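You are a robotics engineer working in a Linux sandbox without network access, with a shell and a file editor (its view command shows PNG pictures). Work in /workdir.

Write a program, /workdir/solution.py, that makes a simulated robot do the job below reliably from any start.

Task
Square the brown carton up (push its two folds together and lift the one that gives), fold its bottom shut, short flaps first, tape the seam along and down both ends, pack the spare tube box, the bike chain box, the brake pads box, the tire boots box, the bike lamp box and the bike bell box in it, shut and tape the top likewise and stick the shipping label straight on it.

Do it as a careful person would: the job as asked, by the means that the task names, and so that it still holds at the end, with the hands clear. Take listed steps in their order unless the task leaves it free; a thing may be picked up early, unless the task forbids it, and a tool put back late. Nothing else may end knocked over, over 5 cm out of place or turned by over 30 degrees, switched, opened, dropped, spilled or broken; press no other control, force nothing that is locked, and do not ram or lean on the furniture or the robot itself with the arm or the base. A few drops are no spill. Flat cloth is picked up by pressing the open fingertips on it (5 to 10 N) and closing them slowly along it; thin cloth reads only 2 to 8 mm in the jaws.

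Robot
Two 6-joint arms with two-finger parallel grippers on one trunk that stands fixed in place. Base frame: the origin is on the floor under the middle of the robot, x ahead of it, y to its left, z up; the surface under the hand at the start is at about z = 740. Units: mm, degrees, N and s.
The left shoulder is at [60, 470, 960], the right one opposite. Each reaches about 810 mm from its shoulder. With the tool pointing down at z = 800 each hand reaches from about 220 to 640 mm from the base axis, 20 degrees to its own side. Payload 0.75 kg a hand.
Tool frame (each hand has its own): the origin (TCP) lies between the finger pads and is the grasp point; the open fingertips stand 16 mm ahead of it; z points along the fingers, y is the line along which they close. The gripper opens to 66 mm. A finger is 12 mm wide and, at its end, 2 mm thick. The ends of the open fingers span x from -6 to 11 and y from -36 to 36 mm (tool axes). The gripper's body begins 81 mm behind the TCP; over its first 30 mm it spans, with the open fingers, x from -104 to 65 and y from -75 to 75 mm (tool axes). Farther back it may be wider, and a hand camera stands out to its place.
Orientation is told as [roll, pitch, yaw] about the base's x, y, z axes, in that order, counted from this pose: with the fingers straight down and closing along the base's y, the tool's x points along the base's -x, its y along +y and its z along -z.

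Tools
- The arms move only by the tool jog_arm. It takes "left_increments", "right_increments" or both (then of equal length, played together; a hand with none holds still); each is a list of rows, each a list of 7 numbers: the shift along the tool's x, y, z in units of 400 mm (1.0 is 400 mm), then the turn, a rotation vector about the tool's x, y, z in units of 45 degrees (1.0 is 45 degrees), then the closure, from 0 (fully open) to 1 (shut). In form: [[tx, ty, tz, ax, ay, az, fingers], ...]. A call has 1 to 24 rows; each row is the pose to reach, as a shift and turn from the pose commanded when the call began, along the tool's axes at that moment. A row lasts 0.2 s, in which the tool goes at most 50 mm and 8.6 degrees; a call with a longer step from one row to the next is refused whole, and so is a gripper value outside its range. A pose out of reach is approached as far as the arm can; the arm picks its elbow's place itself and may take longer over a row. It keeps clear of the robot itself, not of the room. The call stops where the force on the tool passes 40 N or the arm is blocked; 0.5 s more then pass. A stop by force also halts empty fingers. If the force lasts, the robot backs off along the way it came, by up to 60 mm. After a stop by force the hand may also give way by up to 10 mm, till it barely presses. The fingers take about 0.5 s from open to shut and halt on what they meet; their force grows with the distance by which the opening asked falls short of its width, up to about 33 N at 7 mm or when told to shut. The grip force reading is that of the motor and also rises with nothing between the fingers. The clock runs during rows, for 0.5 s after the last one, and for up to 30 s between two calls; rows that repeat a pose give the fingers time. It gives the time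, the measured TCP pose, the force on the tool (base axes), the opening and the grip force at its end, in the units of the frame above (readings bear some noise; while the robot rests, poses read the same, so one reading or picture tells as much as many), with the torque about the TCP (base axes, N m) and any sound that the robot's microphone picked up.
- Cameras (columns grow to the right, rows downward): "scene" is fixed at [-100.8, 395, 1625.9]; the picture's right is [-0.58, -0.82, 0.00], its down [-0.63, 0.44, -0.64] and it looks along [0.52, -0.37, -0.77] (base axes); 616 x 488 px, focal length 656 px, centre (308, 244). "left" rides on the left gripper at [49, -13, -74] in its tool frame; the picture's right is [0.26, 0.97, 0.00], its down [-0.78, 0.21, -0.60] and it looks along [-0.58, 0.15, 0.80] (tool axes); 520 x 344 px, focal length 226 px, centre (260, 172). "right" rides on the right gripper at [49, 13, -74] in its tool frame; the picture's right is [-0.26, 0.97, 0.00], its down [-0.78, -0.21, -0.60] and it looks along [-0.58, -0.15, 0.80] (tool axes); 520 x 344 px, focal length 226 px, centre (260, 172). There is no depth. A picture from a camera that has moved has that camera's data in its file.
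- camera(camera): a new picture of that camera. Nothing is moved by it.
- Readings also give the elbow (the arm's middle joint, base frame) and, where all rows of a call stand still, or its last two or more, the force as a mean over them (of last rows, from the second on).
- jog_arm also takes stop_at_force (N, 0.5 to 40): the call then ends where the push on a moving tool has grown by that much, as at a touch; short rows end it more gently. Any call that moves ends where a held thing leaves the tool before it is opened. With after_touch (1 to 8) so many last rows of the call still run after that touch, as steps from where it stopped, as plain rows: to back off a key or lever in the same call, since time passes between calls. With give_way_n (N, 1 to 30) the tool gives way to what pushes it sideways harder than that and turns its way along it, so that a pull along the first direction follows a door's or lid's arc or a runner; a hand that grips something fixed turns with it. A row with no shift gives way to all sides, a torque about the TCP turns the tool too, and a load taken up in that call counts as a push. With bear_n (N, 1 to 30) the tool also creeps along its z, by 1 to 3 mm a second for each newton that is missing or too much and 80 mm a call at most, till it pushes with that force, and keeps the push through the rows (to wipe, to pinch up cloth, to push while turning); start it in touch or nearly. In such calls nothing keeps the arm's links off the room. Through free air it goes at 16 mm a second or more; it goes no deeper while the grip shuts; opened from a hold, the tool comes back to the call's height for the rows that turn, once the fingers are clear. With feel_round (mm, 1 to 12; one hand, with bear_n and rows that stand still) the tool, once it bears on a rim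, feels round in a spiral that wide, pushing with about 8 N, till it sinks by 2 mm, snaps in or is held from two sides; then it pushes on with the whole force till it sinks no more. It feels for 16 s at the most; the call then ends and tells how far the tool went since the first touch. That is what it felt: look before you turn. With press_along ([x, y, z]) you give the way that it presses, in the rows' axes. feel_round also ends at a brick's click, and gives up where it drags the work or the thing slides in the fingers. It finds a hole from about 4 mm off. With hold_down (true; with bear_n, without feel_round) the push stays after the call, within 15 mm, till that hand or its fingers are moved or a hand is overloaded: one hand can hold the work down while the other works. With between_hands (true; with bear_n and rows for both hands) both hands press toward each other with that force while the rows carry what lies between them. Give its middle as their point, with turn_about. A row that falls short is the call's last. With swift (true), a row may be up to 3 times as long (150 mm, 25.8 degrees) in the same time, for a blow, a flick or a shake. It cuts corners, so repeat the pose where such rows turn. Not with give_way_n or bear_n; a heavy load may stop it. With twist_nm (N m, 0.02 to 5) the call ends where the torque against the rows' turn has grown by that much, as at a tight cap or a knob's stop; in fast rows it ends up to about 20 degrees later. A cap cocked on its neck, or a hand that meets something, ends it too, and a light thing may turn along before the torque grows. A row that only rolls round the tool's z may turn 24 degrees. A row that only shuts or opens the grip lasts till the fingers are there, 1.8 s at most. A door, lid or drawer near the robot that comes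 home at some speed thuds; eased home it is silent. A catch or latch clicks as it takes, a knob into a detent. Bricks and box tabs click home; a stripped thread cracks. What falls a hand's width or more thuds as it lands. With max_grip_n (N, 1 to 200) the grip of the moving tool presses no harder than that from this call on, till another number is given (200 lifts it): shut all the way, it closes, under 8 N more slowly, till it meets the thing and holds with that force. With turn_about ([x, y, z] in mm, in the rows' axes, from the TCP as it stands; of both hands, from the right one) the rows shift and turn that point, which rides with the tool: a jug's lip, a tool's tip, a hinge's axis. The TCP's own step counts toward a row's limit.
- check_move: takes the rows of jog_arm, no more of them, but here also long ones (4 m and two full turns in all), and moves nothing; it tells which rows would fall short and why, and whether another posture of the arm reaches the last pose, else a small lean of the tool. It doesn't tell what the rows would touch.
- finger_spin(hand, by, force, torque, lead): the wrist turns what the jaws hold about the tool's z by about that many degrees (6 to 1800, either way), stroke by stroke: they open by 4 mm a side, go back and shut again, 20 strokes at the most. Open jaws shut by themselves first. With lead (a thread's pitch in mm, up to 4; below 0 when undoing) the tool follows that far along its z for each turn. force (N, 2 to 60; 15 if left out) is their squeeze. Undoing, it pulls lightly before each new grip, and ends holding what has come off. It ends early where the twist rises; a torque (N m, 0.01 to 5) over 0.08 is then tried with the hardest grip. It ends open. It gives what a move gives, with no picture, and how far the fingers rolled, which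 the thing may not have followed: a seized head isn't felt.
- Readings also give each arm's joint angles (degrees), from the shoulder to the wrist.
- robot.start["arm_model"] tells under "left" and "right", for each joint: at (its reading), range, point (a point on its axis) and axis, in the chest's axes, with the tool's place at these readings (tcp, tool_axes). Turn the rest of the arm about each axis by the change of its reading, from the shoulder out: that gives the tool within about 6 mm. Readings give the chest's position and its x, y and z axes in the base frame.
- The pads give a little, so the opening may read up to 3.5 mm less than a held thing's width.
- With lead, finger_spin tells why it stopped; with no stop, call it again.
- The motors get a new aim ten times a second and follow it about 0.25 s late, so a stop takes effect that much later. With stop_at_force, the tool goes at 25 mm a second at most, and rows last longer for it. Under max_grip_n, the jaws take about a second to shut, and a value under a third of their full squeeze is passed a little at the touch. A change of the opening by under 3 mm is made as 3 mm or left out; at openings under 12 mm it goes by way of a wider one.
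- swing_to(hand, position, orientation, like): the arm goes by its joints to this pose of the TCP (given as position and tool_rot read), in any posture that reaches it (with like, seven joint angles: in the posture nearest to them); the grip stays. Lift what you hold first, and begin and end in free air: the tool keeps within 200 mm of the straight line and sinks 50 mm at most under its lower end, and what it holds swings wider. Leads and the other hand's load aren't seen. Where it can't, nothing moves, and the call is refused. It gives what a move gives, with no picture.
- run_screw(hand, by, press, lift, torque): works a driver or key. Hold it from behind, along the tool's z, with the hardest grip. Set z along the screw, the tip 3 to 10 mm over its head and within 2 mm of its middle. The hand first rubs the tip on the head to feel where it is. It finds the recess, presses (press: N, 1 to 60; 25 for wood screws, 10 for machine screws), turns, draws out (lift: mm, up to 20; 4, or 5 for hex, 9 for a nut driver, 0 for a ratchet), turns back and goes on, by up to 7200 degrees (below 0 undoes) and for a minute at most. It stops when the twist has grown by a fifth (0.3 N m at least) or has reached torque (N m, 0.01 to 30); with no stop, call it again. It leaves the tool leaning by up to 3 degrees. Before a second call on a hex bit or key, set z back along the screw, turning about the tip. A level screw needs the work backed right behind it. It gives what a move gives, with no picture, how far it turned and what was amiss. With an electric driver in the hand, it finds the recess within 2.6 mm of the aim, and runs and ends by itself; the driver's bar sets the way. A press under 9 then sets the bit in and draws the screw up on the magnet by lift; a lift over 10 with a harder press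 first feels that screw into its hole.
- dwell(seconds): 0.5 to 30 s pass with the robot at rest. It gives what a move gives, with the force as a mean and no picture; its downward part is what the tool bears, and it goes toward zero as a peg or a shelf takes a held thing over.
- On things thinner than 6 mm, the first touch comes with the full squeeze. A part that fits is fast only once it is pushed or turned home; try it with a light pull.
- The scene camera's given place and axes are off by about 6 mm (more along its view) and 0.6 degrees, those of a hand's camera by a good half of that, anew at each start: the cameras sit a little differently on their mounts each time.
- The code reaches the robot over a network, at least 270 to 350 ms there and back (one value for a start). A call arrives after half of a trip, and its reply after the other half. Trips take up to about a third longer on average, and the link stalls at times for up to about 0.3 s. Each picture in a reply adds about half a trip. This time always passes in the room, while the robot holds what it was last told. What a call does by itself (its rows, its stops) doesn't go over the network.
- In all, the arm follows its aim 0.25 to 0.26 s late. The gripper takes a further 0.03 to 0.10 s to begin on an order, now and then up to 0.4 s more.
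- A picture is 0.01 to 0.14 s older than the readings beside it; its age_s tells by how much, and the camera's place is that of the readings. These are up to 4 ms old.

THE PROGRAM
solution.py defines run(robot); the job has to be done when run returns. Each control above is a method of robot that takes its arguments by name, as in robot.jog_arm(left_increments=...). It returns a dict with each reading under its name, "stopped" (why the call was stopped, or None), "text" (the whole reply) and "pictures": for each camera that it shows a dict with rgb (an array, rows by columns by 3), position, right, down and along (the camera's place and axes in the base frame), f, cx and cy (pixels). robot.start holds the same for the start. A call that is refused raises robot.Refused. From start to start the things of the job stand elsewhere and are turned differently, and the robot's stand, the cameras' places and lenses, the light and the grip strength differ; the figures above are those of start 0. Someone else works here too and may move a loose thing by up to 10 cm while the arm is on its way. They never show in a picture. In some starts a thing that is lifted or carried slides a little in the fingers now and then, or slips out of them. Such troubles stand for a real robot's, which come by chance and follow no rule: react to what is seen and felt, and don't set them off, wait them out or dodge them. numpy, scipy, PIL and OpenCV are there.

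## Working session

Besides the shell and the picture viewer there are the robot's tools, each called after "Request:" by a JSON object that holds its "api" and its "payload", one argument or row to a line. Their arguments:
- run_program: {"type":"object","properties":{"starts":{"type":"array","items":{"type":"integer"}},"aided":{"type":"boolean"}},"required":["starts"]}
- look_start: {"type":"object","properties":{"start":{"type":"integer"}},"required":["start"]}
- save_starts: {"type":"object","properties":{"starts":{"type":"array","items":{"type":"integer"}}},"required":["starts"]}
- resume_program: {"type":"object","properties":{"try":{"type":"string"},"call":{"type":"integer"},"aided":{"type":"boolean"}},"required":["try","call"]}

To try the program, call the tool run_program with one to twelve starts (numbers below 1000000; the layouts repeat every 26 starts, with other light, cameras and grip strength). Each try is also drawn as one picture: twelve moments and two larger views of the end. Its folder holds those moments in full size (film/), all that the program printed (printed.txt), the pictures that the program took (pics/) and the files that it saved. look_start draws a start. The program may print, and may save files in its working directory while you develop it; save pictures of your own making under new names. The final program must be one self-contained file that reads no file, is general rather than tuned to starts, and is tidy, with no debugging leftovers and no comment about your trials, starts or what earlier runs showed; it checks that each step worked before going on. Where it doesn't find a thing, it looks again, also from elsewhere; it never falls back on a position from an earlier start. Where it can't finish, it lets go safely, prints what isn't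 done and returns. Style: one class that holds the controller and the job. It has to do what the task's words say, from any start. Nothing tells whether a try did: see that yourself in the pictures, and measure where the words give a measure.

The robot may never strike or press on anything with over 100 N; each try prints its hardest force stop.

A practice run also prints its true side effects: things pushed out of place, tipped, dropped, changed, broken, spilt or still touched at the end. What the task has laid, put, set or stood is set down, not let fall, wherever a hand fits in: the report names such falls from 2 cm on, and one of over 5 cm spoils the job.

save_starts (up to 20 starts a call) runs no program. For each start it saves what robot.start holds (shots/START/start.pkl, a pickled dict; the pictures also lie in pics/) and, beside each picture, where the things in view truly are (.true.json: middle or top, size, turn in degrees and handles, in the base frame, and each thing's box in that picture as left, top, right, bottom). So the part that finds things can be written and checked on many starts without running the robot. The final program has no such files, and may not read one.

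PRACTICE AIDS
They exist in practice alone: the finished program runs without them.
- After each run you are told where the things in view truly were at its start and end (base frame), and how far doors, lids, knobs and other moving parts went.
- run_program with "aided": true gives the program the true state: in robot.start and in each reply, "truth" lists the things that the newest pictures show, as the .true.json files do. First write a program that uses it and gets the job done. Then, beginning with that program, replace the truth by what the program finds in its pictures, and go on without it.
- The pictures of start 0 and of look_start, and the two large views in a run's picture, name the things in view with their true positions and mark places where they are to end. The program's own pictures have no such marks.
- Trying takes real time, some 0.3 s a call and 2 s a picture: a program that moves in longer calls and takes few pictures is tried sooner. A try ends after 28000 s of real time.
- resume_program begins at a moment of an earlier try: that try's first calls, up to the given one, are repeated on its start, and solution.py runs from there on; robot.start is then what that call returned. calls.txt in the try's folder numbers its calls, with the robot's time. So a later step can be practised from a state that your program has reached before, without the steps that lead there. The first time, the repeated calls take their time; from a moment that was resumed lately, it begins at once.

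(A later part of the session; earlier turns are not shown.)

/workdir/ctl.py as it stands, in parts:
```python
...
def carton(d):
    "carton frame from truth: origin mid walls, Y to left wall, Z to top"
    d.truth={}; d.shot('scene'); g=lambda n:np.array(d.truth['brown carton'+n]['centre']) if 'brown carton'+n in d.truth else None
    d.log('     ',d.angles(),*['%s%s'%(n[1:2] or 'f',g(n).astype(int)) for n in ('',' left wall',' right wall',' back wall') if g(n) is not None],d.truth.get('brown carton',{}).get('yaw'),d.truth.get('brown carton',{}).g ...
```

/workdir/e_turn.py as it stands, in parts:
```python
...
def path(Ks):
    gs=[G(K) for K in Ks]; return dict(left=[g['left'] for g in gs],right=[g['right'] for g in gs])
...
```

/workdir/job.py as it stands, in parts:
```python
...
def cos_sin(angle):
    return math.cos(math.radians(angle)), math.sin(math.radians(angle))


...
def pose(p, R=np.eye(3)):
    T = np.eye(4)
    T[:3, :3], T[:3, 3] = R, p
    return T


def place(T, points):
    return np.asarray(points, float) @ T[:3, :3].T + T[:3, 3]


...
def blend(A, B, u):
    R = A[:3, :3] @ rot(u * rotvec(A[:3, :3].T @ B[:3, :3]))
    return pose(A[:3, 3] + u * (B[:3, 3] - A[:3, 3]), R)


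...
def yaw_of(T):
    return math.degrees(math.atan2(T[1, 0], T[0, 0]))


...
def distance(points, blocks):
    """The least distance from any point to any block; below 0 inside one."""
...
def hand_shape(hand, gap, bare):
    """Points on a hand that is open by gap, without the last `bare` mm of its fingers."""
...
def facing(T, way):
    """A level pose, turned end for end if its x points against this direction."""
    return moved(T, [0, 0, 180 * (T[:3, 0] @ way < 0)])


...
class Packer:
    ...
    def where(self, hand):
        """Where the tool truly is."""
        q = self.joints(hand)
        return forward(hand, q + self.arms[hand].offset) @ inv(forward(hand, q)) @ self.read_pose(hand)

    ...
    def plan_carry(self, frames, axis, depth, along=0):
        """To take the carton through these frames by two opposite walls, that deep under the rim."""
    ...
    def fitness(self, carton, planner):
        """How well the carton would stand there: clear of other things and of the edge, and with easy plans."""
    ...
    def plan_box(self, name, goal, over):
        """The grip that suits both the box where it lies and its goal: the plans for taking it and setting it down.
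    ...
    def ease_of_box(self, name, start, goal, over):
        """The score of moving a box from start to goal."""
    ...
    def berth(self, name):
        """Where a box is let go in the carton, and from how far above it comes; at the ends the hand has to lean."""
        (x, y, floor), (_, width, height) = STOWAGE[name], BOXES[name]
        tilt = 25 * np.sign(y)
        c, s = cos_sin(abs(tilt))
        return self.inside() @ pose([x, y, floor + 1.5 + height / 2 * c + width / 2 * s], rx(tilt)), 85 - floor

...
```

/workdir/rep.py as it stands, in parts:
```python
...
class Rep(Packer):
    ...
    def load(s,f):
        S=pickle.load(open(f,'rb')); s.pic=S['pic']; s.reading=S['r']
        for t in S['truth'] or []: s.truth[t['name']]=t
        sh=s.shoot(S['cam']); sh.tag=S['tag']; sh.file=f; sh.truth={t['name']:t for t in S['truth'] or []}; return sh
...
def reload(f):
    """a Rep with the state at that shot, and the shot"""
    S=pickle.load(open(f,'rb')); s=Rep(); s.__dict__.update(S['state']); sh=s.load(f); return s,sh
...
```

```bash
cd /workdir && cat src/p0_head.py
```

```text
"""Erects a carton, tapes its bottom, packs six boxes, tapes its top and labels it.

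Poses are 4 x 4 matrices in the base frame (mm), angles are in degrees. The carton's pose is that of the middle of
its upper rim, with y along the seam and z out of the opening.
"""
import contextlib
import functools
import itertools
import math
from types import SimpleNamespace

import cv2
import numpy as np
from numpy.linalg import inv, norm
from scipy.ndimage import binary_closing, binary_erosion, binary_opening, correlate1d
from scipy.optimize import least_squares
from scipy.spatial.transform import Rotation

X, Y, Z = np.eye(3)
HANDS = ('left', 'right')
SIDE = {'left': 1, 'right': -1}
DOWN = np.diag([-1.0, 1.0, -1.0])
TABLE = 740.0
# What a step raises when a check fails or a picture makes no sense.
TROUBLES = (RuntimeError, ValueError, LookupError)

# The arms: joint ranges, and how their joints sag, stick and yield (degrees per N m; degrees; degrees per N m).
RANGE = np.array([[-175, 175], [-104, 70], [2, 178], [-175, 175], [-105, 126], [-175, 175.0]])
SAG = np.array([0, 0.14, 0.12, 0.9, 0.55, 3])
PLAY = np.array([0.15, 0.72, 0.4, 0.25, 0.27, 0.25])
YIELD = np.array([0.87, 0.25, 0.2, 0.8, 0.3, 3])
TIP = np.array([4, 0, 16.0])

# The carton: half its outer width and length, the walls' height, the flaps' depth.
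HALF_W, HALF_L, WALL, FLAP = 83.0, 118.0, 101.0, 80.0
CARTON = ('walls', 'short flaps', 'long flaps', 'load')
# The sides of its flaps, the short ones first, and the angles at which they rest: 0 is upright and 90 shut.
SIDES = (Y, -Y, X, -X)
SPLAYED, TUCKED, FOLDED = -46, 100, 52
# Squaring it up, stage by stage: the squeeze, how far it is opened, rocked up and slid, and the hands' tilts.
SQUARING = ((8, 25), (6, 45), (3, 60, 0, 15, (29, 33)), (3, 75, 0, 40, (34, 42)), (3, 85, 0, 70, (45, 48)),
            (2, 92, 0, 80, (48, 50)), (2, 95, 8, 80, (52, 52)), (2, 100, 18, 70, (55, 55)), (2, 110, 25, 70, (55, 55)),
            (2, 120, 32, 70, (55, 55)), (2, 130, 38, 70, (55, 55)), (2, 137, 42, 70, (55, 55)))

# The tape gun as it lies on its side: x from the handle to the roller, y toward the tape's tail, z up.
ROLLER = np.array([141.5, -50.5, 0])
ROLLER_R = 12.0
GUN_Z = TABLE + 29
GRIP_X, GRIP_Z = -40.0, -4.0
# Its course: the roller's place along and over the seam and the gun's nod, from the far end to TAB down the near one.
END, FAR, NEAR, TAB = HALF_L + ROLLER_R, 36, -60, 40
COURSE = [(-END - 45, 60, 5), (-END - 20, -31, FAR), (-END, -31, FAR), (-END, 0, FAR - 6), (-HALF_L, 12, 15), (-20, 12, -20),
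          (HALF_L - 15, 12, -45), (END, -TAB, NEAR), (END, -TAB, -25), (END + 30, -30, -25), (END + 30, 60, -25)]

# The label: its length and width, its height on the feeder, and its place across the seam. Its x points from its
# free end onto the feeder.
LABEL = (114.0, 76.0)
LABEL_Z = TABLE + 75
LABEL_X = -38.0

BOXES = {'spare tube box': (105, 50, 40), 'bike chain box': (100, 52, 24), 'brake pads box': (75, 45, 22),
         'tire boots box': (70, 40, 22), 'bike lamp box': (60, 45, 35), 'bike bell box': (55, 52, 38)}
BOX_PAINTS = dict(zip(BOXES, ('blue', 'red', 'yellow', 'green', 'orange', 'purple')))
# Where each box goes, in this order: across and along the carton, and what it stands on, from the rim. Flat boxes
# lie at the ends and the rest in the middle, so that the short flaps can swing far in.
STOWAGE = {'bike chain box': (14, 66, -96), 'brake pads box': (20, -64, -96), 'spare tube box': (8, 0, -99),
           'bike bell box': (42, 0, -59), 'bike lamp box': (-23, 0, -59), 'tire boots box': (-28, 0, -24)}

# Colours in the plane of log(red / green) and log(blue / green): direction and its spread, least and most distance.
PAINTS = {'table': (-142, 24, 0.13, 0.37), 'card': (-60, 16, 0.25, 0.62), 'orange': (-58, 17, 0.6, 9),
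          'red': (-5, 22, 0.3, 9), 'yellow': (-88, 12, 0.28, 9), 'green': (-135, 22, 0.42, 9), 'blue': (133, 24, 0.3, 9),
          'purple': (60, 22, 0.3, 9), 'white': (0, 181, 0, 0.12)}
CARD = ('card', 'orange')
TABLE_TINT, CARD_TINT, CASTS = (-0.19, -0.15), (0.19, -0.33), np.linspace(-0.2, 0.2, 41)

# The postures from which each arm looks over the table; they differ in every joint, to tell the joints' errors apart.
SURVEY = np.array([[43, 46, 41, 26, 99, 33], [78, 52, 34, -22, 97, 67], [21, -6, 147, -90, -49, 146],
                   [20, 24, 90, -125, -73, -123], [35, -11, 131, 32, 34, -55], [83, -7, 134, -78, 44, -93],
                   [52, 43, 47, -15, 76, -147], [34, 23, 64, -36, 74, -157], [29, 4, 88, -35, 94, -80.0]])
WATCH = np.array([4, -41, 124, 24, 68, -110.0])


# ---------------------------------------------------------------------------------------------------- geometry

def cos_sin(angle):
    return math.cos(math.radians(angle)), math.sin(math.radians(angle))


def rx(angle):
    c, s = cos_sin(angle)
    return np.array([[1, 0, 0], [0, c, -s], [0, s, c]])


def ry(angle):
    c, s = cos_sin(angle)
    return np.array([[c, 0, s], [0, 1, 0], [-s, 0, c]])


def rz(angle):
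    c, s = cos_sin(angle)
    return np.array([[c, -s, 0], [s, c, 0], [0, 0, 1]])


def rot(vector):
    return Rotation.from_rotvec(vector, degrees=True).as_matrix()


def rotvec(R):
    return Rotation.from_matrix(R).as_rotvec(degrees=True)


def wrap(angle, period=360):
    return (angle + period / 2) % period - period / 2


def unit(v):
    return np.asarray(v, float) / norm(v)


def cross(a, b):
    return np.array([a[1] * b[2] - a[2] * b[1], a[2] * b[0] - a[0] * b[2], a[0] * b[1] - a[1] * b[0]], float)


def axes(z, x):
    """The rotation with this z axis and its x axis as near to x as can be."""
    z = unit(z)
    y = unit(cross(z, x))
    return np.array([cross(y, z), y, z]).T


def pose(p, R=np.eye(3)):
    T = np.eye(4)
    T[:3, :3], T[:3, 3] = R, p
    return T


def place(T, points):
    return np.asarray(points, float) @ T[:3, :3].T + T[:3, 3]


def shift(T, by):
    return pose(T[:3, 3] + by, T[:3, :3])


def turn(T, R, about):
    return pose(about + R @ (T[:3, 3] - about), R @ T[:3, :3])


def blend(A, B, u):
    R = A[:3, :3] @ rot(u * rotvec(A[:3, :3].T @ B[:3, :3]))
    return pose(A[:3, 3] + u * (B[:3, 3] - A[:3, 3]), R)


def stretch(A, B, speed, rate):
    """In how many steps of at most speed mm and rate degrees A becomes B."""
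    angle = math.degrees(math.acos(min(1, max(-1, ((A[:3, :3] * B[:3, :3]).sum() - 1) / 2))))
    return max(1, math.ceil(max(norm(B[:3, 3] - A[:3, 3]) / speed, angle / rate) - 1e-4))


def alike(A, B, mm, degrees):
    return stretch(A, B, mm, degrees) == 1


def between(A, B, n):
    return [blend(A, B, k / n) for k in range(1, n)] + [B]


def dense(path):
    return path[:1] + [T for A, B in zip(path, path[1:]) for T in between(A, B, stretch(A, B, 36, 12))]


def yaw_of(T):
    return math.degrees(math.atan2(T[1, 0], T[0, 0]))


def block(T, centre, size):
    """An obstacle: a cuboid with this centre and size in the frame T."""
    return T @ pose(centre), np.array(size) / 2


def distance(points, blocks):
    """The least distance from any point to any block; below 0 inside one."""
    least = 999.0
    for T, half in blocks:
        d = np.abs((points - T[:3, 3]) @ T[:3, :3]) - half
        d = d[d.max(1) < least]
        if len(d):
            least = min(least, (norm(np.maximum(d, 0), axis=1) + np.minimum(d.max(1), 0)).min())
    return least


def shell(x, y, z, step=13):
    """Points all over a cuboid with these extents."""
    lines = [np.linspace(a, b, int((b - a) / step) + 2) for a, b in (x, y, z)]
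    points = np.array(list(itertools.product(*lines)))
    return points[np.any([(points[:, i] == v[0]) | (points[:, i] == v[-1]) for i, v in enumerate(lines)], axis=0)]


# -------------------------------------------------------------------------------------------------------- arms

def chain(hand, q):
    """The tool's pose, and a point on and the direction of each joint's axis."""
    s = -SIDE[hand]
    shoulder = np.array([60, -470 * s, 960.0])
    R1 = rz(s * q[0])
    R3 = R1 @ ry(q[1] + q[2])
    R4 = R3 @ rz(s * q[3])
    R6 = R4 @ ry(q[4]) @ rz(s * q[5])
    elbow = shoulder + R1 @ ry(q[1]) @ [59.6, 0, 300]
    wrist = elbow + 300 * R3[:, 2]
    return (pose(wrist + 199.7 * R6[:, 2], R6), np.array([shoulder, shoulder, elbow, wrist, wrist, wrist]),
            np.array([s * Z, R1[:, 1], R1[:, 1], s * R3[:, 2], R4[:, 1], s * R6[:, 2]]))


def forward(hand, q):
    return chain(hand, q)[0]


def inverse(hand, T):
    """Both postures of the wrist that reach T; none if it is too far."""
    s = -SIDE[hand]
    w = T[:3, 3] - 199.7 * T[:3, 2] - [60, -470 * s, 960]
    level, upper = math.hypot(w[0], w[1]), math.hypot(59.6, 300)
    reach = math.hypot(level, w[2])
    if not 60 < reach < upper + 299:
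        return []
    deg = math.degrees
    crank, pan = deg(math.atan2(59.6, 300)), deg(math.atan2(w[1], w[0]))
    lift = deg(math.atan2(level, w[2]) - math.acos((upper ** 2 + reach ** 2 - 9e4) / (2 * upper * reach))) - crank
    bend = 180 - deg(math.acos((upper ** 2 + 9e4 - reach ** 2) / (600 * upper))) + crank
    M = (rz(pan) @ ry(lift + bend)).T @ T[:3, :3]
    roll, spin = s * deg(math.atan2(M[1, 2], M[0, 2])), s * deg(math.atan2(M[2, 1], -M[2, 0]))
    pitch = deg(math.acos(min(1, max(-1, M[2, 2]))))
    return [np.array([s * pan, lift, bend, roll, pitch, spin]),
            np.array([s * pan, lift, bend, wrap(roll + 180), -pitch, wrap(spin + 180)])]


def trace(hand, path, q):
    """The joint angles along a path that is begun near q; None if it leaves the arm's reach."""
    angles = []
    for T in path:
        postures = [q + wrap(p - q) for p in inverse(hand, T)]
        if not postures:
            return None
        q = min(postures, key=lambda p: np.abs(p - q).sum())
        angles.append(q)
    return np.array(angles)


def nudged(hand, q, by):
    """The posture nearest to q with the tool shifted, and free to turn a little."""
    goal = forward(hand, q)[:3, 3] + by
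    return least_squares(lambda p: np.r_[forward(hand, p)[:3, 3] - goal, (p - q) / 3], q).x


def sweep(change):
    """About how far the hand's parts go (mm) with this change of the joints."""
    return norm(change * np.array([9, 9, 7, 3, 3.5, 2]))


def spare_range(angles):
    return np.minimum(angles - RANGE[:, 0], RANGE[:, 1] - angles).min()


def ease(angles):
    """How many degrees a path keeps from the joints' ends, a stretched elbow and a straight wrist."""
    step = np.abs(np.diff(angles, axis=0)).max(initial=0)
    return min(2 * spare_range(angles) - 4, angles[:, 2].min() - 18, np.abs(angles[:, 4]).min() - 5, 45 - step)


def torques(hand, q, forces):
    """The joints' torques (N m) from forces, each given with its point in the tool's frame."""
    T, points, directions = chain(hand, q)
    return sum(((np.cross(place(T, at) - points, force) * directions).sum(1) for force, at in forces), np.zeros(6)) / 1e3


def own_weight(hand, q):
    T, points, directions = chain(hand, q)
    shoulder, _, elbow, wrist = points[:4]
    masses = ((0.8, shoulder + 0.7 * (elbow - shoulder), 1), (0.32, elbow + 0.35 * (wrist - elbow), 2),
              (0.41, elbow + 0.85 * (wrist - elbow), 3), (0.12, wrist, 4), (0.7, wrist + T[:3, :3] @ [-8, 0, 85], 5))
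    return 9.81e-3 * sum(mass * (np.cross(centre - points, -Z) * directions).sum(1) * (np.arange(6) <= last)
                         for mass, centre, last in masses)


@functools.lru_cache(None)
def hand_shape(hand, gap, bare):
    """Points on a hand that is open by gap, without the last `bare` mm of its fingers."""
    camera = -13 * SIDE[hand]
    parts = [shell((-37, 30), (-75, 75), (-108, -81)), shell((43, 67), (camera - 12, camera + 12), (-97, -73)),
             shell((-125, -60), (-25, 25), (-145, -92)), shell((-35, 35), (-30, 30), (-200, -108), 24)]
    for z in np.arange(16 - bare, -82, -9):
        k = min(76, 16 - z) / 76
        parts.append([[x, s * y, z] for x in (-1 - 29 * k, 4 - 3 * k, 9 + 23 * k)
                      for y in (gap / 2 + 6.6 * k, gap / 2 + 2 + 32 * k) for s in (1, -1)])
    return np.vstack(parts)


def finger_parts(gap):
    return [np.array([[x, side * (gap / 2 + y), z] for xs, ys, z in (((-1, 9), (0, 2), 16), ((-30, 32), (6, 34), -60))
                      for x in xs for y in ys]) for side in (1, -1)]


def arm_blocks(hand, q):
    """An arm as an obstacle for the other one."""
    T, points, _ = chain(hand, q)
    shoulder, elbow, wrist = points[1:4]
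    return [block(T, [0, 0, -32], [50, 90, 96]), block(T, [12, 0, -92], [110, 150, 36]),
            block(T, [-92, 0, -118], [66, 50, 54]), block(T, [0, 0, -165], [70, 64, 120]),
            block(pose((elbow + wrist) / 2, axes(wrist - elbow, Y + 0.01 * X)), [0, 0, 0], [60, 60, 300]),
            block(pose((shoulder + elbow) / 2, axes(elbow - shoulder, Y + 0.01 * X)), [0, 0, 0], [90, 90, 340])]


def tip_at(point, R):
    return pose(point - R @ TIP, R)


def touching(point, normal, R, off=0):
    """Shut fingers, turned by R, that touch a face with this outward normal at point (or stand off it)."""
    across = np.abs(R.T @ normal)
    return tip_at(point + normal * (off + 5 * across[0] + 2 * across[1]), R)


def chisel(toward, tilt, flip):
    """Fingers that lean by tilt toward a level direction and close in that plane."""
    c, s = cos_sin(tilt)
    return axes(unit(toward) * s - Z * c, flip * cross(Z, toward))


def fork(toward, tilt, flip=1):
    """Fingers that lean likewise but close level; with flip 1 the camera is on their underside."""
    c, s = cos_sin(tilt)
    return axes(unit(toward) * s - Z * c, flip * (-unit(toward) * c - Z * s))


# --------------------------------------------------------------------------------------------------- the carton

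def flap_frame(carton, out, angle):
    """On the hinge of the flap on the side `out`: x along the flap, z out of its outer face. 90 is shut."""
    c, s = cos_sin(angle)
    hinge = out * (HALF_W - 1.5) if abs(out[0]) > 0.5 else out * (HALF_L - 1.5) - 3.5 * Z
    return carton @ pose(hinge, axes(out * c + Z * s, Z * c - out * s))


def flap_block(carton, out, angle):
    return block(flap_frame(carton, out, angle), [FLAP / 2, 0, 0], [FLAP, 232 if abs(out[0]) > 0.5 else 160, 3])


def wall_blocks(carton, depth):
    return [block(flap_frame(carton, out, 0), [-depth / 2, 0, 0], [depth, 236 if abs(out[0]) > 0.5 else 166, 3])
            for out in (X, -X, Y, -Y)]


def on_folds(flat, opened, rocked=0, slid=0, tilts=(29, 26), off=0):
    """Both hands on the folds of the flat carton once it is opened by that angle, rocked up and slid to the right."""
    (c, s), along = cos_sin(opened), flat[:3, 1]
    base = flat @ pose([0, -115 - slid, 3.4], rx(rocked))
    return {'left': tip_at(place(base, [0, 232 + off, -3.4]), chisel(-along, tilts[0], -1)),
            'right': tip_at(place(base, [0, -160 * c - 2 - off, 160 * s + 0.5]), chisel(along, tilts[1], 1))}


def on_wall(carton, out, depth, swing, flip, off, along, skew):
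    """Shut fingers on the wall `out`, at a lean where they grip; swing turns the lean away from the carton's -z."""
    c, s = cos_sin(swing)
    lean = -Z * c + cross(out, Z) * s
    R = rot(47 * cross(lean, out)) @ axes(-out, flip * cross(out, lean))
    wall = pose(rz(skew) @ out * HALF_W) if out[0] else pose(out * HALF_L, rz(skew))
    point = place(wall, cross(Z, out) * along + truing(out, skew) - Z * depth)
    return carton @ touching(point, wall[:3, :3] @ out, R, off)


def truing(out, skew):
    """How far off its middle the side `out` is pressed, so that the squeeze brings a skewed carton toward square."""
    return np.clip(0.3 * skew, -3, 3) * out[[1, 0, 2]]


def box_grip(name, lean, along):
    """The hand across a box, in the box's frame: leaning along it, and that far from its middle."""
    (c, s), height = cos_sin(lean), BOXES[name][2]
    return tip_at([along + 4 * c, 0, height / 2 - min(height - 9, 20)], axes([s, 0, -c], -X))


def label_grip(side, flip):
    """The hand that pinches the label, turned aside by that angle, in the frame of the hanging label."""
    return tip_at(np.zeros(3), rx(-30) @ rz(side) @ chisel(Y, 90, flip))


# ------------------------------------------------------------------------------------------------- the tape gun

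def gun_grip(lean, x, z, skew=0):
    """The hand on the gun's handle, in the gun's frame."""
    c, s = cos_sin(lean)
    return pose([x, -16.5, z], rz(skew) @ axes([s, 0, -c], X))


def gun_pose(roller, travel, nod):
    """The gun with its roller at that point; nod below 0 leans its handle into the level direction of travel."""
    c, s = cos_sin(nod)
    R = axes(cross(Z, travel), -Z * c + travel * s)
    return pose(roller - R @ ROLLER, R)


def gun_blocks(gun):
    roll = [block(gun @ pose([35.5, 10, -2], rz(angle)), [0, 0, 0], [102, 54, 54]) for angle in (0, 60, 120)]
    return [block(gun, [-88, -16.5, 0], [130, 22, 32]), block(gun, [120, -32, -2], [68, 62, 54]), *roll]


HELD = inv(gun_grip(50, GRIP_X - 2, GRIP_Z - 4))
```

View /workdir/v/a.png

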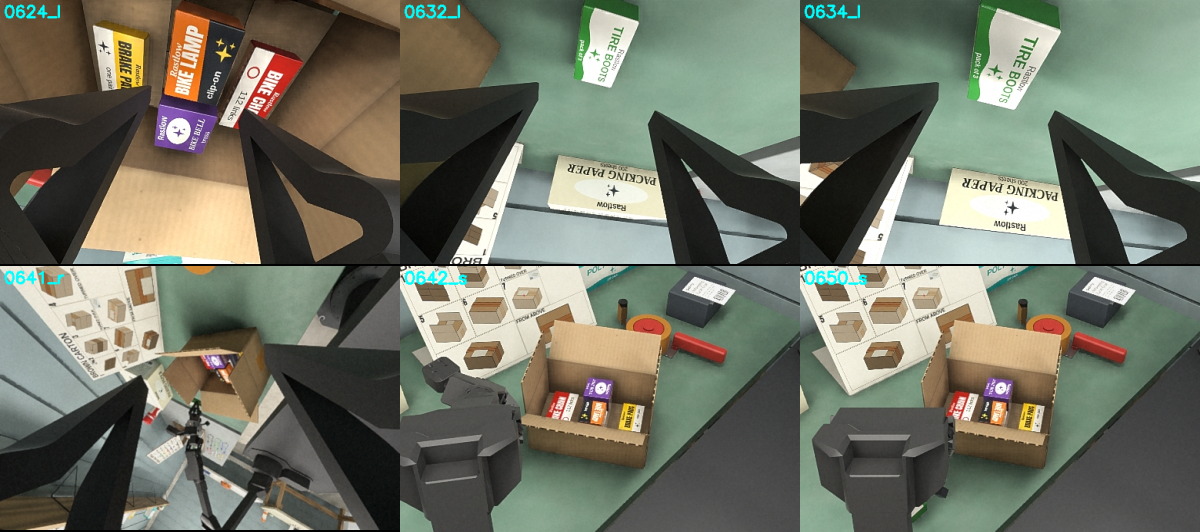

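```bash
cd /workdir && cat rep.py | head -40; cat > t43.py <<'E'
from rep import *
for f in sorted(glob.glob('/workdir/runs/078_start6/shot_06[1-5]*.pkl')):
    d=pickle.load(open(f,'rb'))
    t={x['name']:x for x in d['truth']}
    print(f[-16:],[(n[13:],x.get('now'),np.round(x['centre'])) for n,x in t.items() if n.startswith('brown') and ('back' in n)])
E
python3 t43.py | cut -c1-260 | head -20; ls runs/078_start6/film
```

```text
# offline replay of pickled shots
import glob,time,sys
from devjob import *
class Rep(Packer):
    def __init__(s,st=21):
        class R: Refused=KeyError; start=pickle.load(open('/workdir/shots/%d/start.pkl'%(st%26),'rb'))
        Packer.__init__(s,R); s.truth={}
    def call(s,name,**k): return {'pictures':{k['camera']:s.pic}}
    fits=[]
    def note_fit(s,a,share,x): s.fits.append((a,round(float(share),2)))
    def load(s,f):
        S=pickle.load(open(f,'rb')); s.pic=S['pic']; s.reading=S['r']
        for t in S['truth'] or []: s.truth[t['name']]=t
        sh=s.shoot(S['cam']); sh.tag=S['tag']; sh.file=f; sh.truth={t['name']:t for t in S['truth'] or []}; return sh
COL={'table':(0,90,0),'card':(60,110,160),'orange':(0,140,255),'red':(0,0,255),'yellow':(0,255,255),'green':(0,255,0),'blue':(255,0,0),'purple':(255,0,160),'white':(255,255,255)}
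def classes(sh):
    im=np.full(sh.rgb.shape,70,'u1')
    for p in COL: im[painted(sh,[p])]=COL[p]
    im[sh.hidden]=im[sh.hidden]//2+np.uint8([60,0,60]); return im
def drawn(s,sh,parts,k=2):
    im=sh.rgb[:,:,::-1].astype('u1'); im[sh.hidden]=im[sh.hidden]//2+np.uint8([50,0,50]); im=cv2.resize(im,None,fx=k,fy=k,interpolation=cv2.INTER_CUBIC); eye=s.eye(sh)
    for P in parts:
        w,n=outline(sh,eye,P)
        for u in project(sh,eye,w@np.vstack(P)): cv2.circle(im,tuple(np.int32(((u+.5)*k-.5)*16)),16,(255,255,0),-1,cv2.LINE_AA,4)
    return im
def mont(ims,cols,w=480,out='/workdir/v/a.png'):
    ims=[cv2.resize(i,(w,int(w*i.shape[0]/i.shape[1])),interpolation=cv2.INTER_AREA) for i in ims]; H=max(i.shape[0] for i in ims)
    ims=[cv2.copyMakeBorder(i,0,H-i.shape[0],0,0,0) for i in ims]
    while len(ims)%cols: ims.append(np.zeros_like(ims[0]))
    cv2.imwrite(out,np.vstack([np.hstack(ims[i:i+cols]) for i in range(0,len(ims),cols)]))
def survey(st,run='071'):
    s=Rep(st); C=pickle.load(open(f'/workdir/runs/{run}_start{st}/cal.pkl','rb')); s.mounts=C['mounts']; s.casts=C['casts']; s.flat=C['flat']
    for h in HANDS: s.arms[h].offset=C['off'][h]
    shots=[s.load(f) for f in sorted(glob.glob(f'/workdir/runs/{run}_start{st}/shot_*.pkl'))]
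    return s,[h for h in shots if h.tag!='park' or h.camera=='scene']

def reload(f):
    """a Rep with the state at that shot, and the shot"""
    S=pickle.load(open(f,'rb')); s=Rep(); s.__dict__.update(S['state']); sh=s.load(f); return s,sh
def files(run,tag='',cam=''):
ot_0611_left.pkl [('back top flap', -45.7, array([310.,  87., 871.])), ('back wall', 91.9, array([327.,  64., 792.])), ('back bottom flap', 90.3, array([350.,  30., 742.]))]
t_0618_scene.pkl [('back top flap', -45.7, array([310.,  87., 871.])), ('back wall', 91.9, array([327.,  64., 792.])), ('back bottom flap', 90.3, array([350.,  30., 742.]))]
ot_0624_left.pkl [('back top flap', -45.7, array([310.,  87., 871.])), ('back wall', 91.9, array([327.,  64., 792.])), ('back bottom flap', 90.2, array([350.,  30., 742.]))]
ot_0632_left.pkl [('back top flap', -45.7, array([310.,  87., 871.])), ('back wall', 91.9, array([327.,  64., 792.])), ('back bottom flap', 90.2, array([350.,  30., 742.]))]
ot_0634_left.pkl [('back top flap', -68.6, array([324.,  83., 858.])), ('back wall', 91.9, array([344.,  51., 792.])), ('back bottom flap', 90.2, array([365.,  16., 742.]))]
t_0640_scene.pkl [('back top flap', -54.3, array([332.,  75., 867.])), ('back wall', 91.9, array([348.,  46., 792.])), ('back bottom flap', 90.2, array([368.,  11., 742.]))]
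t_0641_right.pkl [('back top flap', -54.3, array([332.,  75., 867.])), ('back wall', 91.9, array([348.,  46., 792.]))]
t_0642_scene.pkl [('back top flap', -54.3, array([332.,  75., 867.])), ('back wall', 91.9, array([348.,  46., 792.]))]
t_0650_scene.pkl [('back top flap', -54.3, array([332.,  75., 867.])), ('back wall', 91.9, array([348.,  46., 792.]))]
ot_0658_left.pkl [('back top flap', -54.3, array([332.,  75., 867.]))]
t_0659_right.pkl [('back top flap', -54.3, array([332.,  75., 867.]))]
00_0s.png
01_180s.png
02_504s.png
03_756s.png
04_1146s.png
05_1402s.png
06_1681s.png
07_1876s.png
08_1918s.png
09_1927s.png
10_1937s.png
11_1945s.png
```

```bash
cd /workdir && cat > t43.py <<'E'
from rep import *
s,sh=reload('/workdir/runs/078_start6/shot_0632_left.pkl')
print(s.carton[:3,3],yaw_of(s.carton),s.flaps)
def rep(s):
    q=s.arms['left'].q; T=s.where('left'); print('q',q,'T',T[:3,3],T[:3,2],T[:3,0])
    for n in ('walls','long flaps','short flaps'): 
        P=hand_shape('left',66,12); d=[distance(place(T,p[None]),s.things[n]) for p in P]; print(n,round(min(d),1),P[np.argmin(d)], place(T,P[np.argmin(d)]))
rep(s)
s2,sh=reload('/workdir/runs/078_start6/shot_0634_left.pkl'); rep(s2)
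st=pickle.load(open('runs/078_start6/lamp.pkl','rb')); st.pop('calls'); s.__dict__.update(st)
n='tire boots box'; print(s.boxes[n][:3,3],yaw_of(s.boxes[n]), s2.boxes[n][:3,3],yaw_of(s2.boxes[n]))
print(s.ease_of_box(n,s.boxes[n],*s.berth(n)))
spot=pose([460,230,751],rz(0))
sc,take,put=s.plan_box(n,spot,90); print(sc,take.score,put.score,take.key,take.path[1][:3,2])
E
python3 t43.py | cut -c1-260 | head -30
```

```text
[375.1   1.1 844. ] -53.264069168308694 [  0.2   0.8 -44.5 -41.4]
q [ 49.6  11.2 125.7 140.4 -32.8 -96.1] T [354.8 228.2 843.6] [ 0.4  0.  -0.9] [-0.9 -0.  -0.4]
walls 71.3 [-12.4 -47.6 -14. ] [361.6 180.8 861.6]
long flaps 6.7 [-26.2 -62.8 -50. ] [358.8 165.5 900. ]
short flaps 67.2 [-29.6 -66.6 -59. ] [358.1 161.7 909.6]
q [ 47.1  20.  123.7 132.2 -27.  -88.4] T [376.  227.6 801.9] [ 0.4  0.  -0.9] [-0.9 -0.1 -0.4]
walls 47.2 [-26.2 -62.8 -50. ] [381.2 165.3 858.6]
long flaps -0.1 [-25.8 -75.  -90. ] [364.  152.2 894.4]
short flaps 45.5 [-37. -75. -81.] [378.  153.  891.2]
[378.5 229.7 751. ] -177.53870292444122 [375.9 228.1 751. ] -177.0535952747392
-0.508421490605856
-0.7168992275806938 -0.6768333017718591 -0.7168992275806938 (180, 0) [ 0.4  0.  -0.9]
```

```bash
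cd /workdir && cat > t44.py <<'E'
from rep import *
s=Rep(); st=pickle.load(open('runs/078_start6/boots.pkl','rb')); st.pop('calls'); s.__dict__.update(st)
for h in HANDS: s.arms[h].q=WATCH.copy()
print(s.carton[:3,3],yaw_of(s.carton),s.flaps,s.edge,s.station)
for n,b in s.things.items():
    if n not in CARTON: print(n,[(T[:3,3].round(),h.round()) for T,h in b][:2])
pl=functools.partial(s.plan_fold,Y)
print('fit here',s.fitness(s.carton,pl))
try: print({h:(p.key,p.score) for h,p in pl().items()})
except Exception as e: print(e)
print('long',s.fitness(s.carton,functools.partial(s.plan_fold,X)))
ys,yaws=(0,-25,25),(-40,-25,0)
for i,j,k in sorted(np.ndindex(3,3,4),key=sum)[:12]:
    x = max(400, s.edge + max(np.abs(cos_sin(yaws[j])) * [100, 118])) + (0, -12, -24, 20)[k]
    print(x,ys[i],yaws[j],round(s.fitness(pose([x,ys[i],844],rz(yaws[j])),pl),1))
op=s.plan
def plan(hand,ways,*a,**k):
    try: p=op(hand,ways,*a,**k); print('    ',hand,len(ways),p.key,round(p.score)); return p
    except RuntimeError: 
        try: p=op(hand,ways,[]); print('    ',hand,len(ways),'none; free',p.key,round(p.score))
        except RuntimeError: print('    ',hand,len(ways),'none at all')
        return SimpleNamespace(score=-50)
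s.plan=plan
goal=facing(pose([400,0,844],rz(-40)),s.carton[:3,0])
for part in (1,.45):
  frames=[blend(s.carton,goal,u) for u in np.linspace(0,part,6)]
  for axis in (X,Y):
    for along in (0,55,-55):
        print(part,axis,along); s.plan_carry(frames,axis,40,along)
E
python3 t44.py | cut -c1-260 | head -90
```

```text
[390.8 -19.9 844. ] -59.197677910870816 [  0.6   2.7 -45.2 -51. ] 228.0 400
table [(array([500.,   0., 690.]), array([1000., 1000.,   50.]))]
platform [(array([  0.,   0., 735.]), array([175., 600., 102.]))]
back [(array([1015., -702.,  740.]), array([200.,  50., 140.])), (array([1065., -702.,  740.]), array([200.,  50., 275.]))]
wall [(array([ 500., -720., 1000.]), array([1000.,   50., 1000.]))]
drop [(array([-272.,    0.,  739.]), array([ 500., 1500.,    0.])), (array([1230.,    0.,  739.]), array([ 500., 1500.,    0.]))]
feeder [(array([ 476., -515.,  777.]), array([60., 59., 38.]))]
label [(array([ 451., -520.,  815.]), array([57., 38.,  1.]))]
gun [(array([ 364., -364.,  769.]), array([65., 11., 16.])), (array([ 571., -338.,  767.]), array([34., 31., 27.]))]
fit here -20
the left arm finds no free way
long -20
400 0 -40 12.4
388 0 -40 11.9
400 0 -25 19.2
400 -25 -40 13.4
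376 0 -40 11.5
388 0 -25 19.3
400 0 0 19.9
388 -25 -40 12.4
400 -25 -25 19.2
400 25 -40 12.4
420 0 -40 14.3
376 0 -25 19.3
1 [1. 0. 0.] 0
     left 3 none; free (-90, 1) 19
     right 4 none; free (-90, -1) 11
1 [1. 0. 0.] 55
     left 5 (-75, -1) 19
     right 6 none at all
1 [1. 0. 0.] -55
     left 5 none; free (-90, 1) 19
     right 7 none; free (-75, -1) 20
1 [0. 1. 0.] 0
     left 26 (60, 1) 4
     right 26 none; free (-45, 1) 20
1 [0. 1. 0.] 55
     left 26 (60, 1) 20
     right 26 none; free (45, 1) 19
1 [0. 1. 0.] -55
     left 26 none at all
     right 26 (75, 1) 19
0.45 [1. 0. 0.] 0
     left 3 none; free (75, -1) 19
     right 4 none; free (-90, 1) 19
0.45 [1. 0. 0.] 55
     left 5 (-75, -1) 19
     right 6 none; free (-90, -1) 14
0.45 [1. 0. 0.] -55
     left 5 none; free (-90, 1) 19
     right 7 none; free (-75, -1) 20
0.45 [0. 1. 0.] 0
     left 26 (60, 1) 4
     right 26 none; free (-45, 1) 20
0.45 [0. 1. 0.] 55
     left 26 (60, 1) 20
     right 26 none; free (-30, 1) 19
0.45 [0. 1. 0.] -55
     left 26 none at all
     right 26 (75, 1) 19
```

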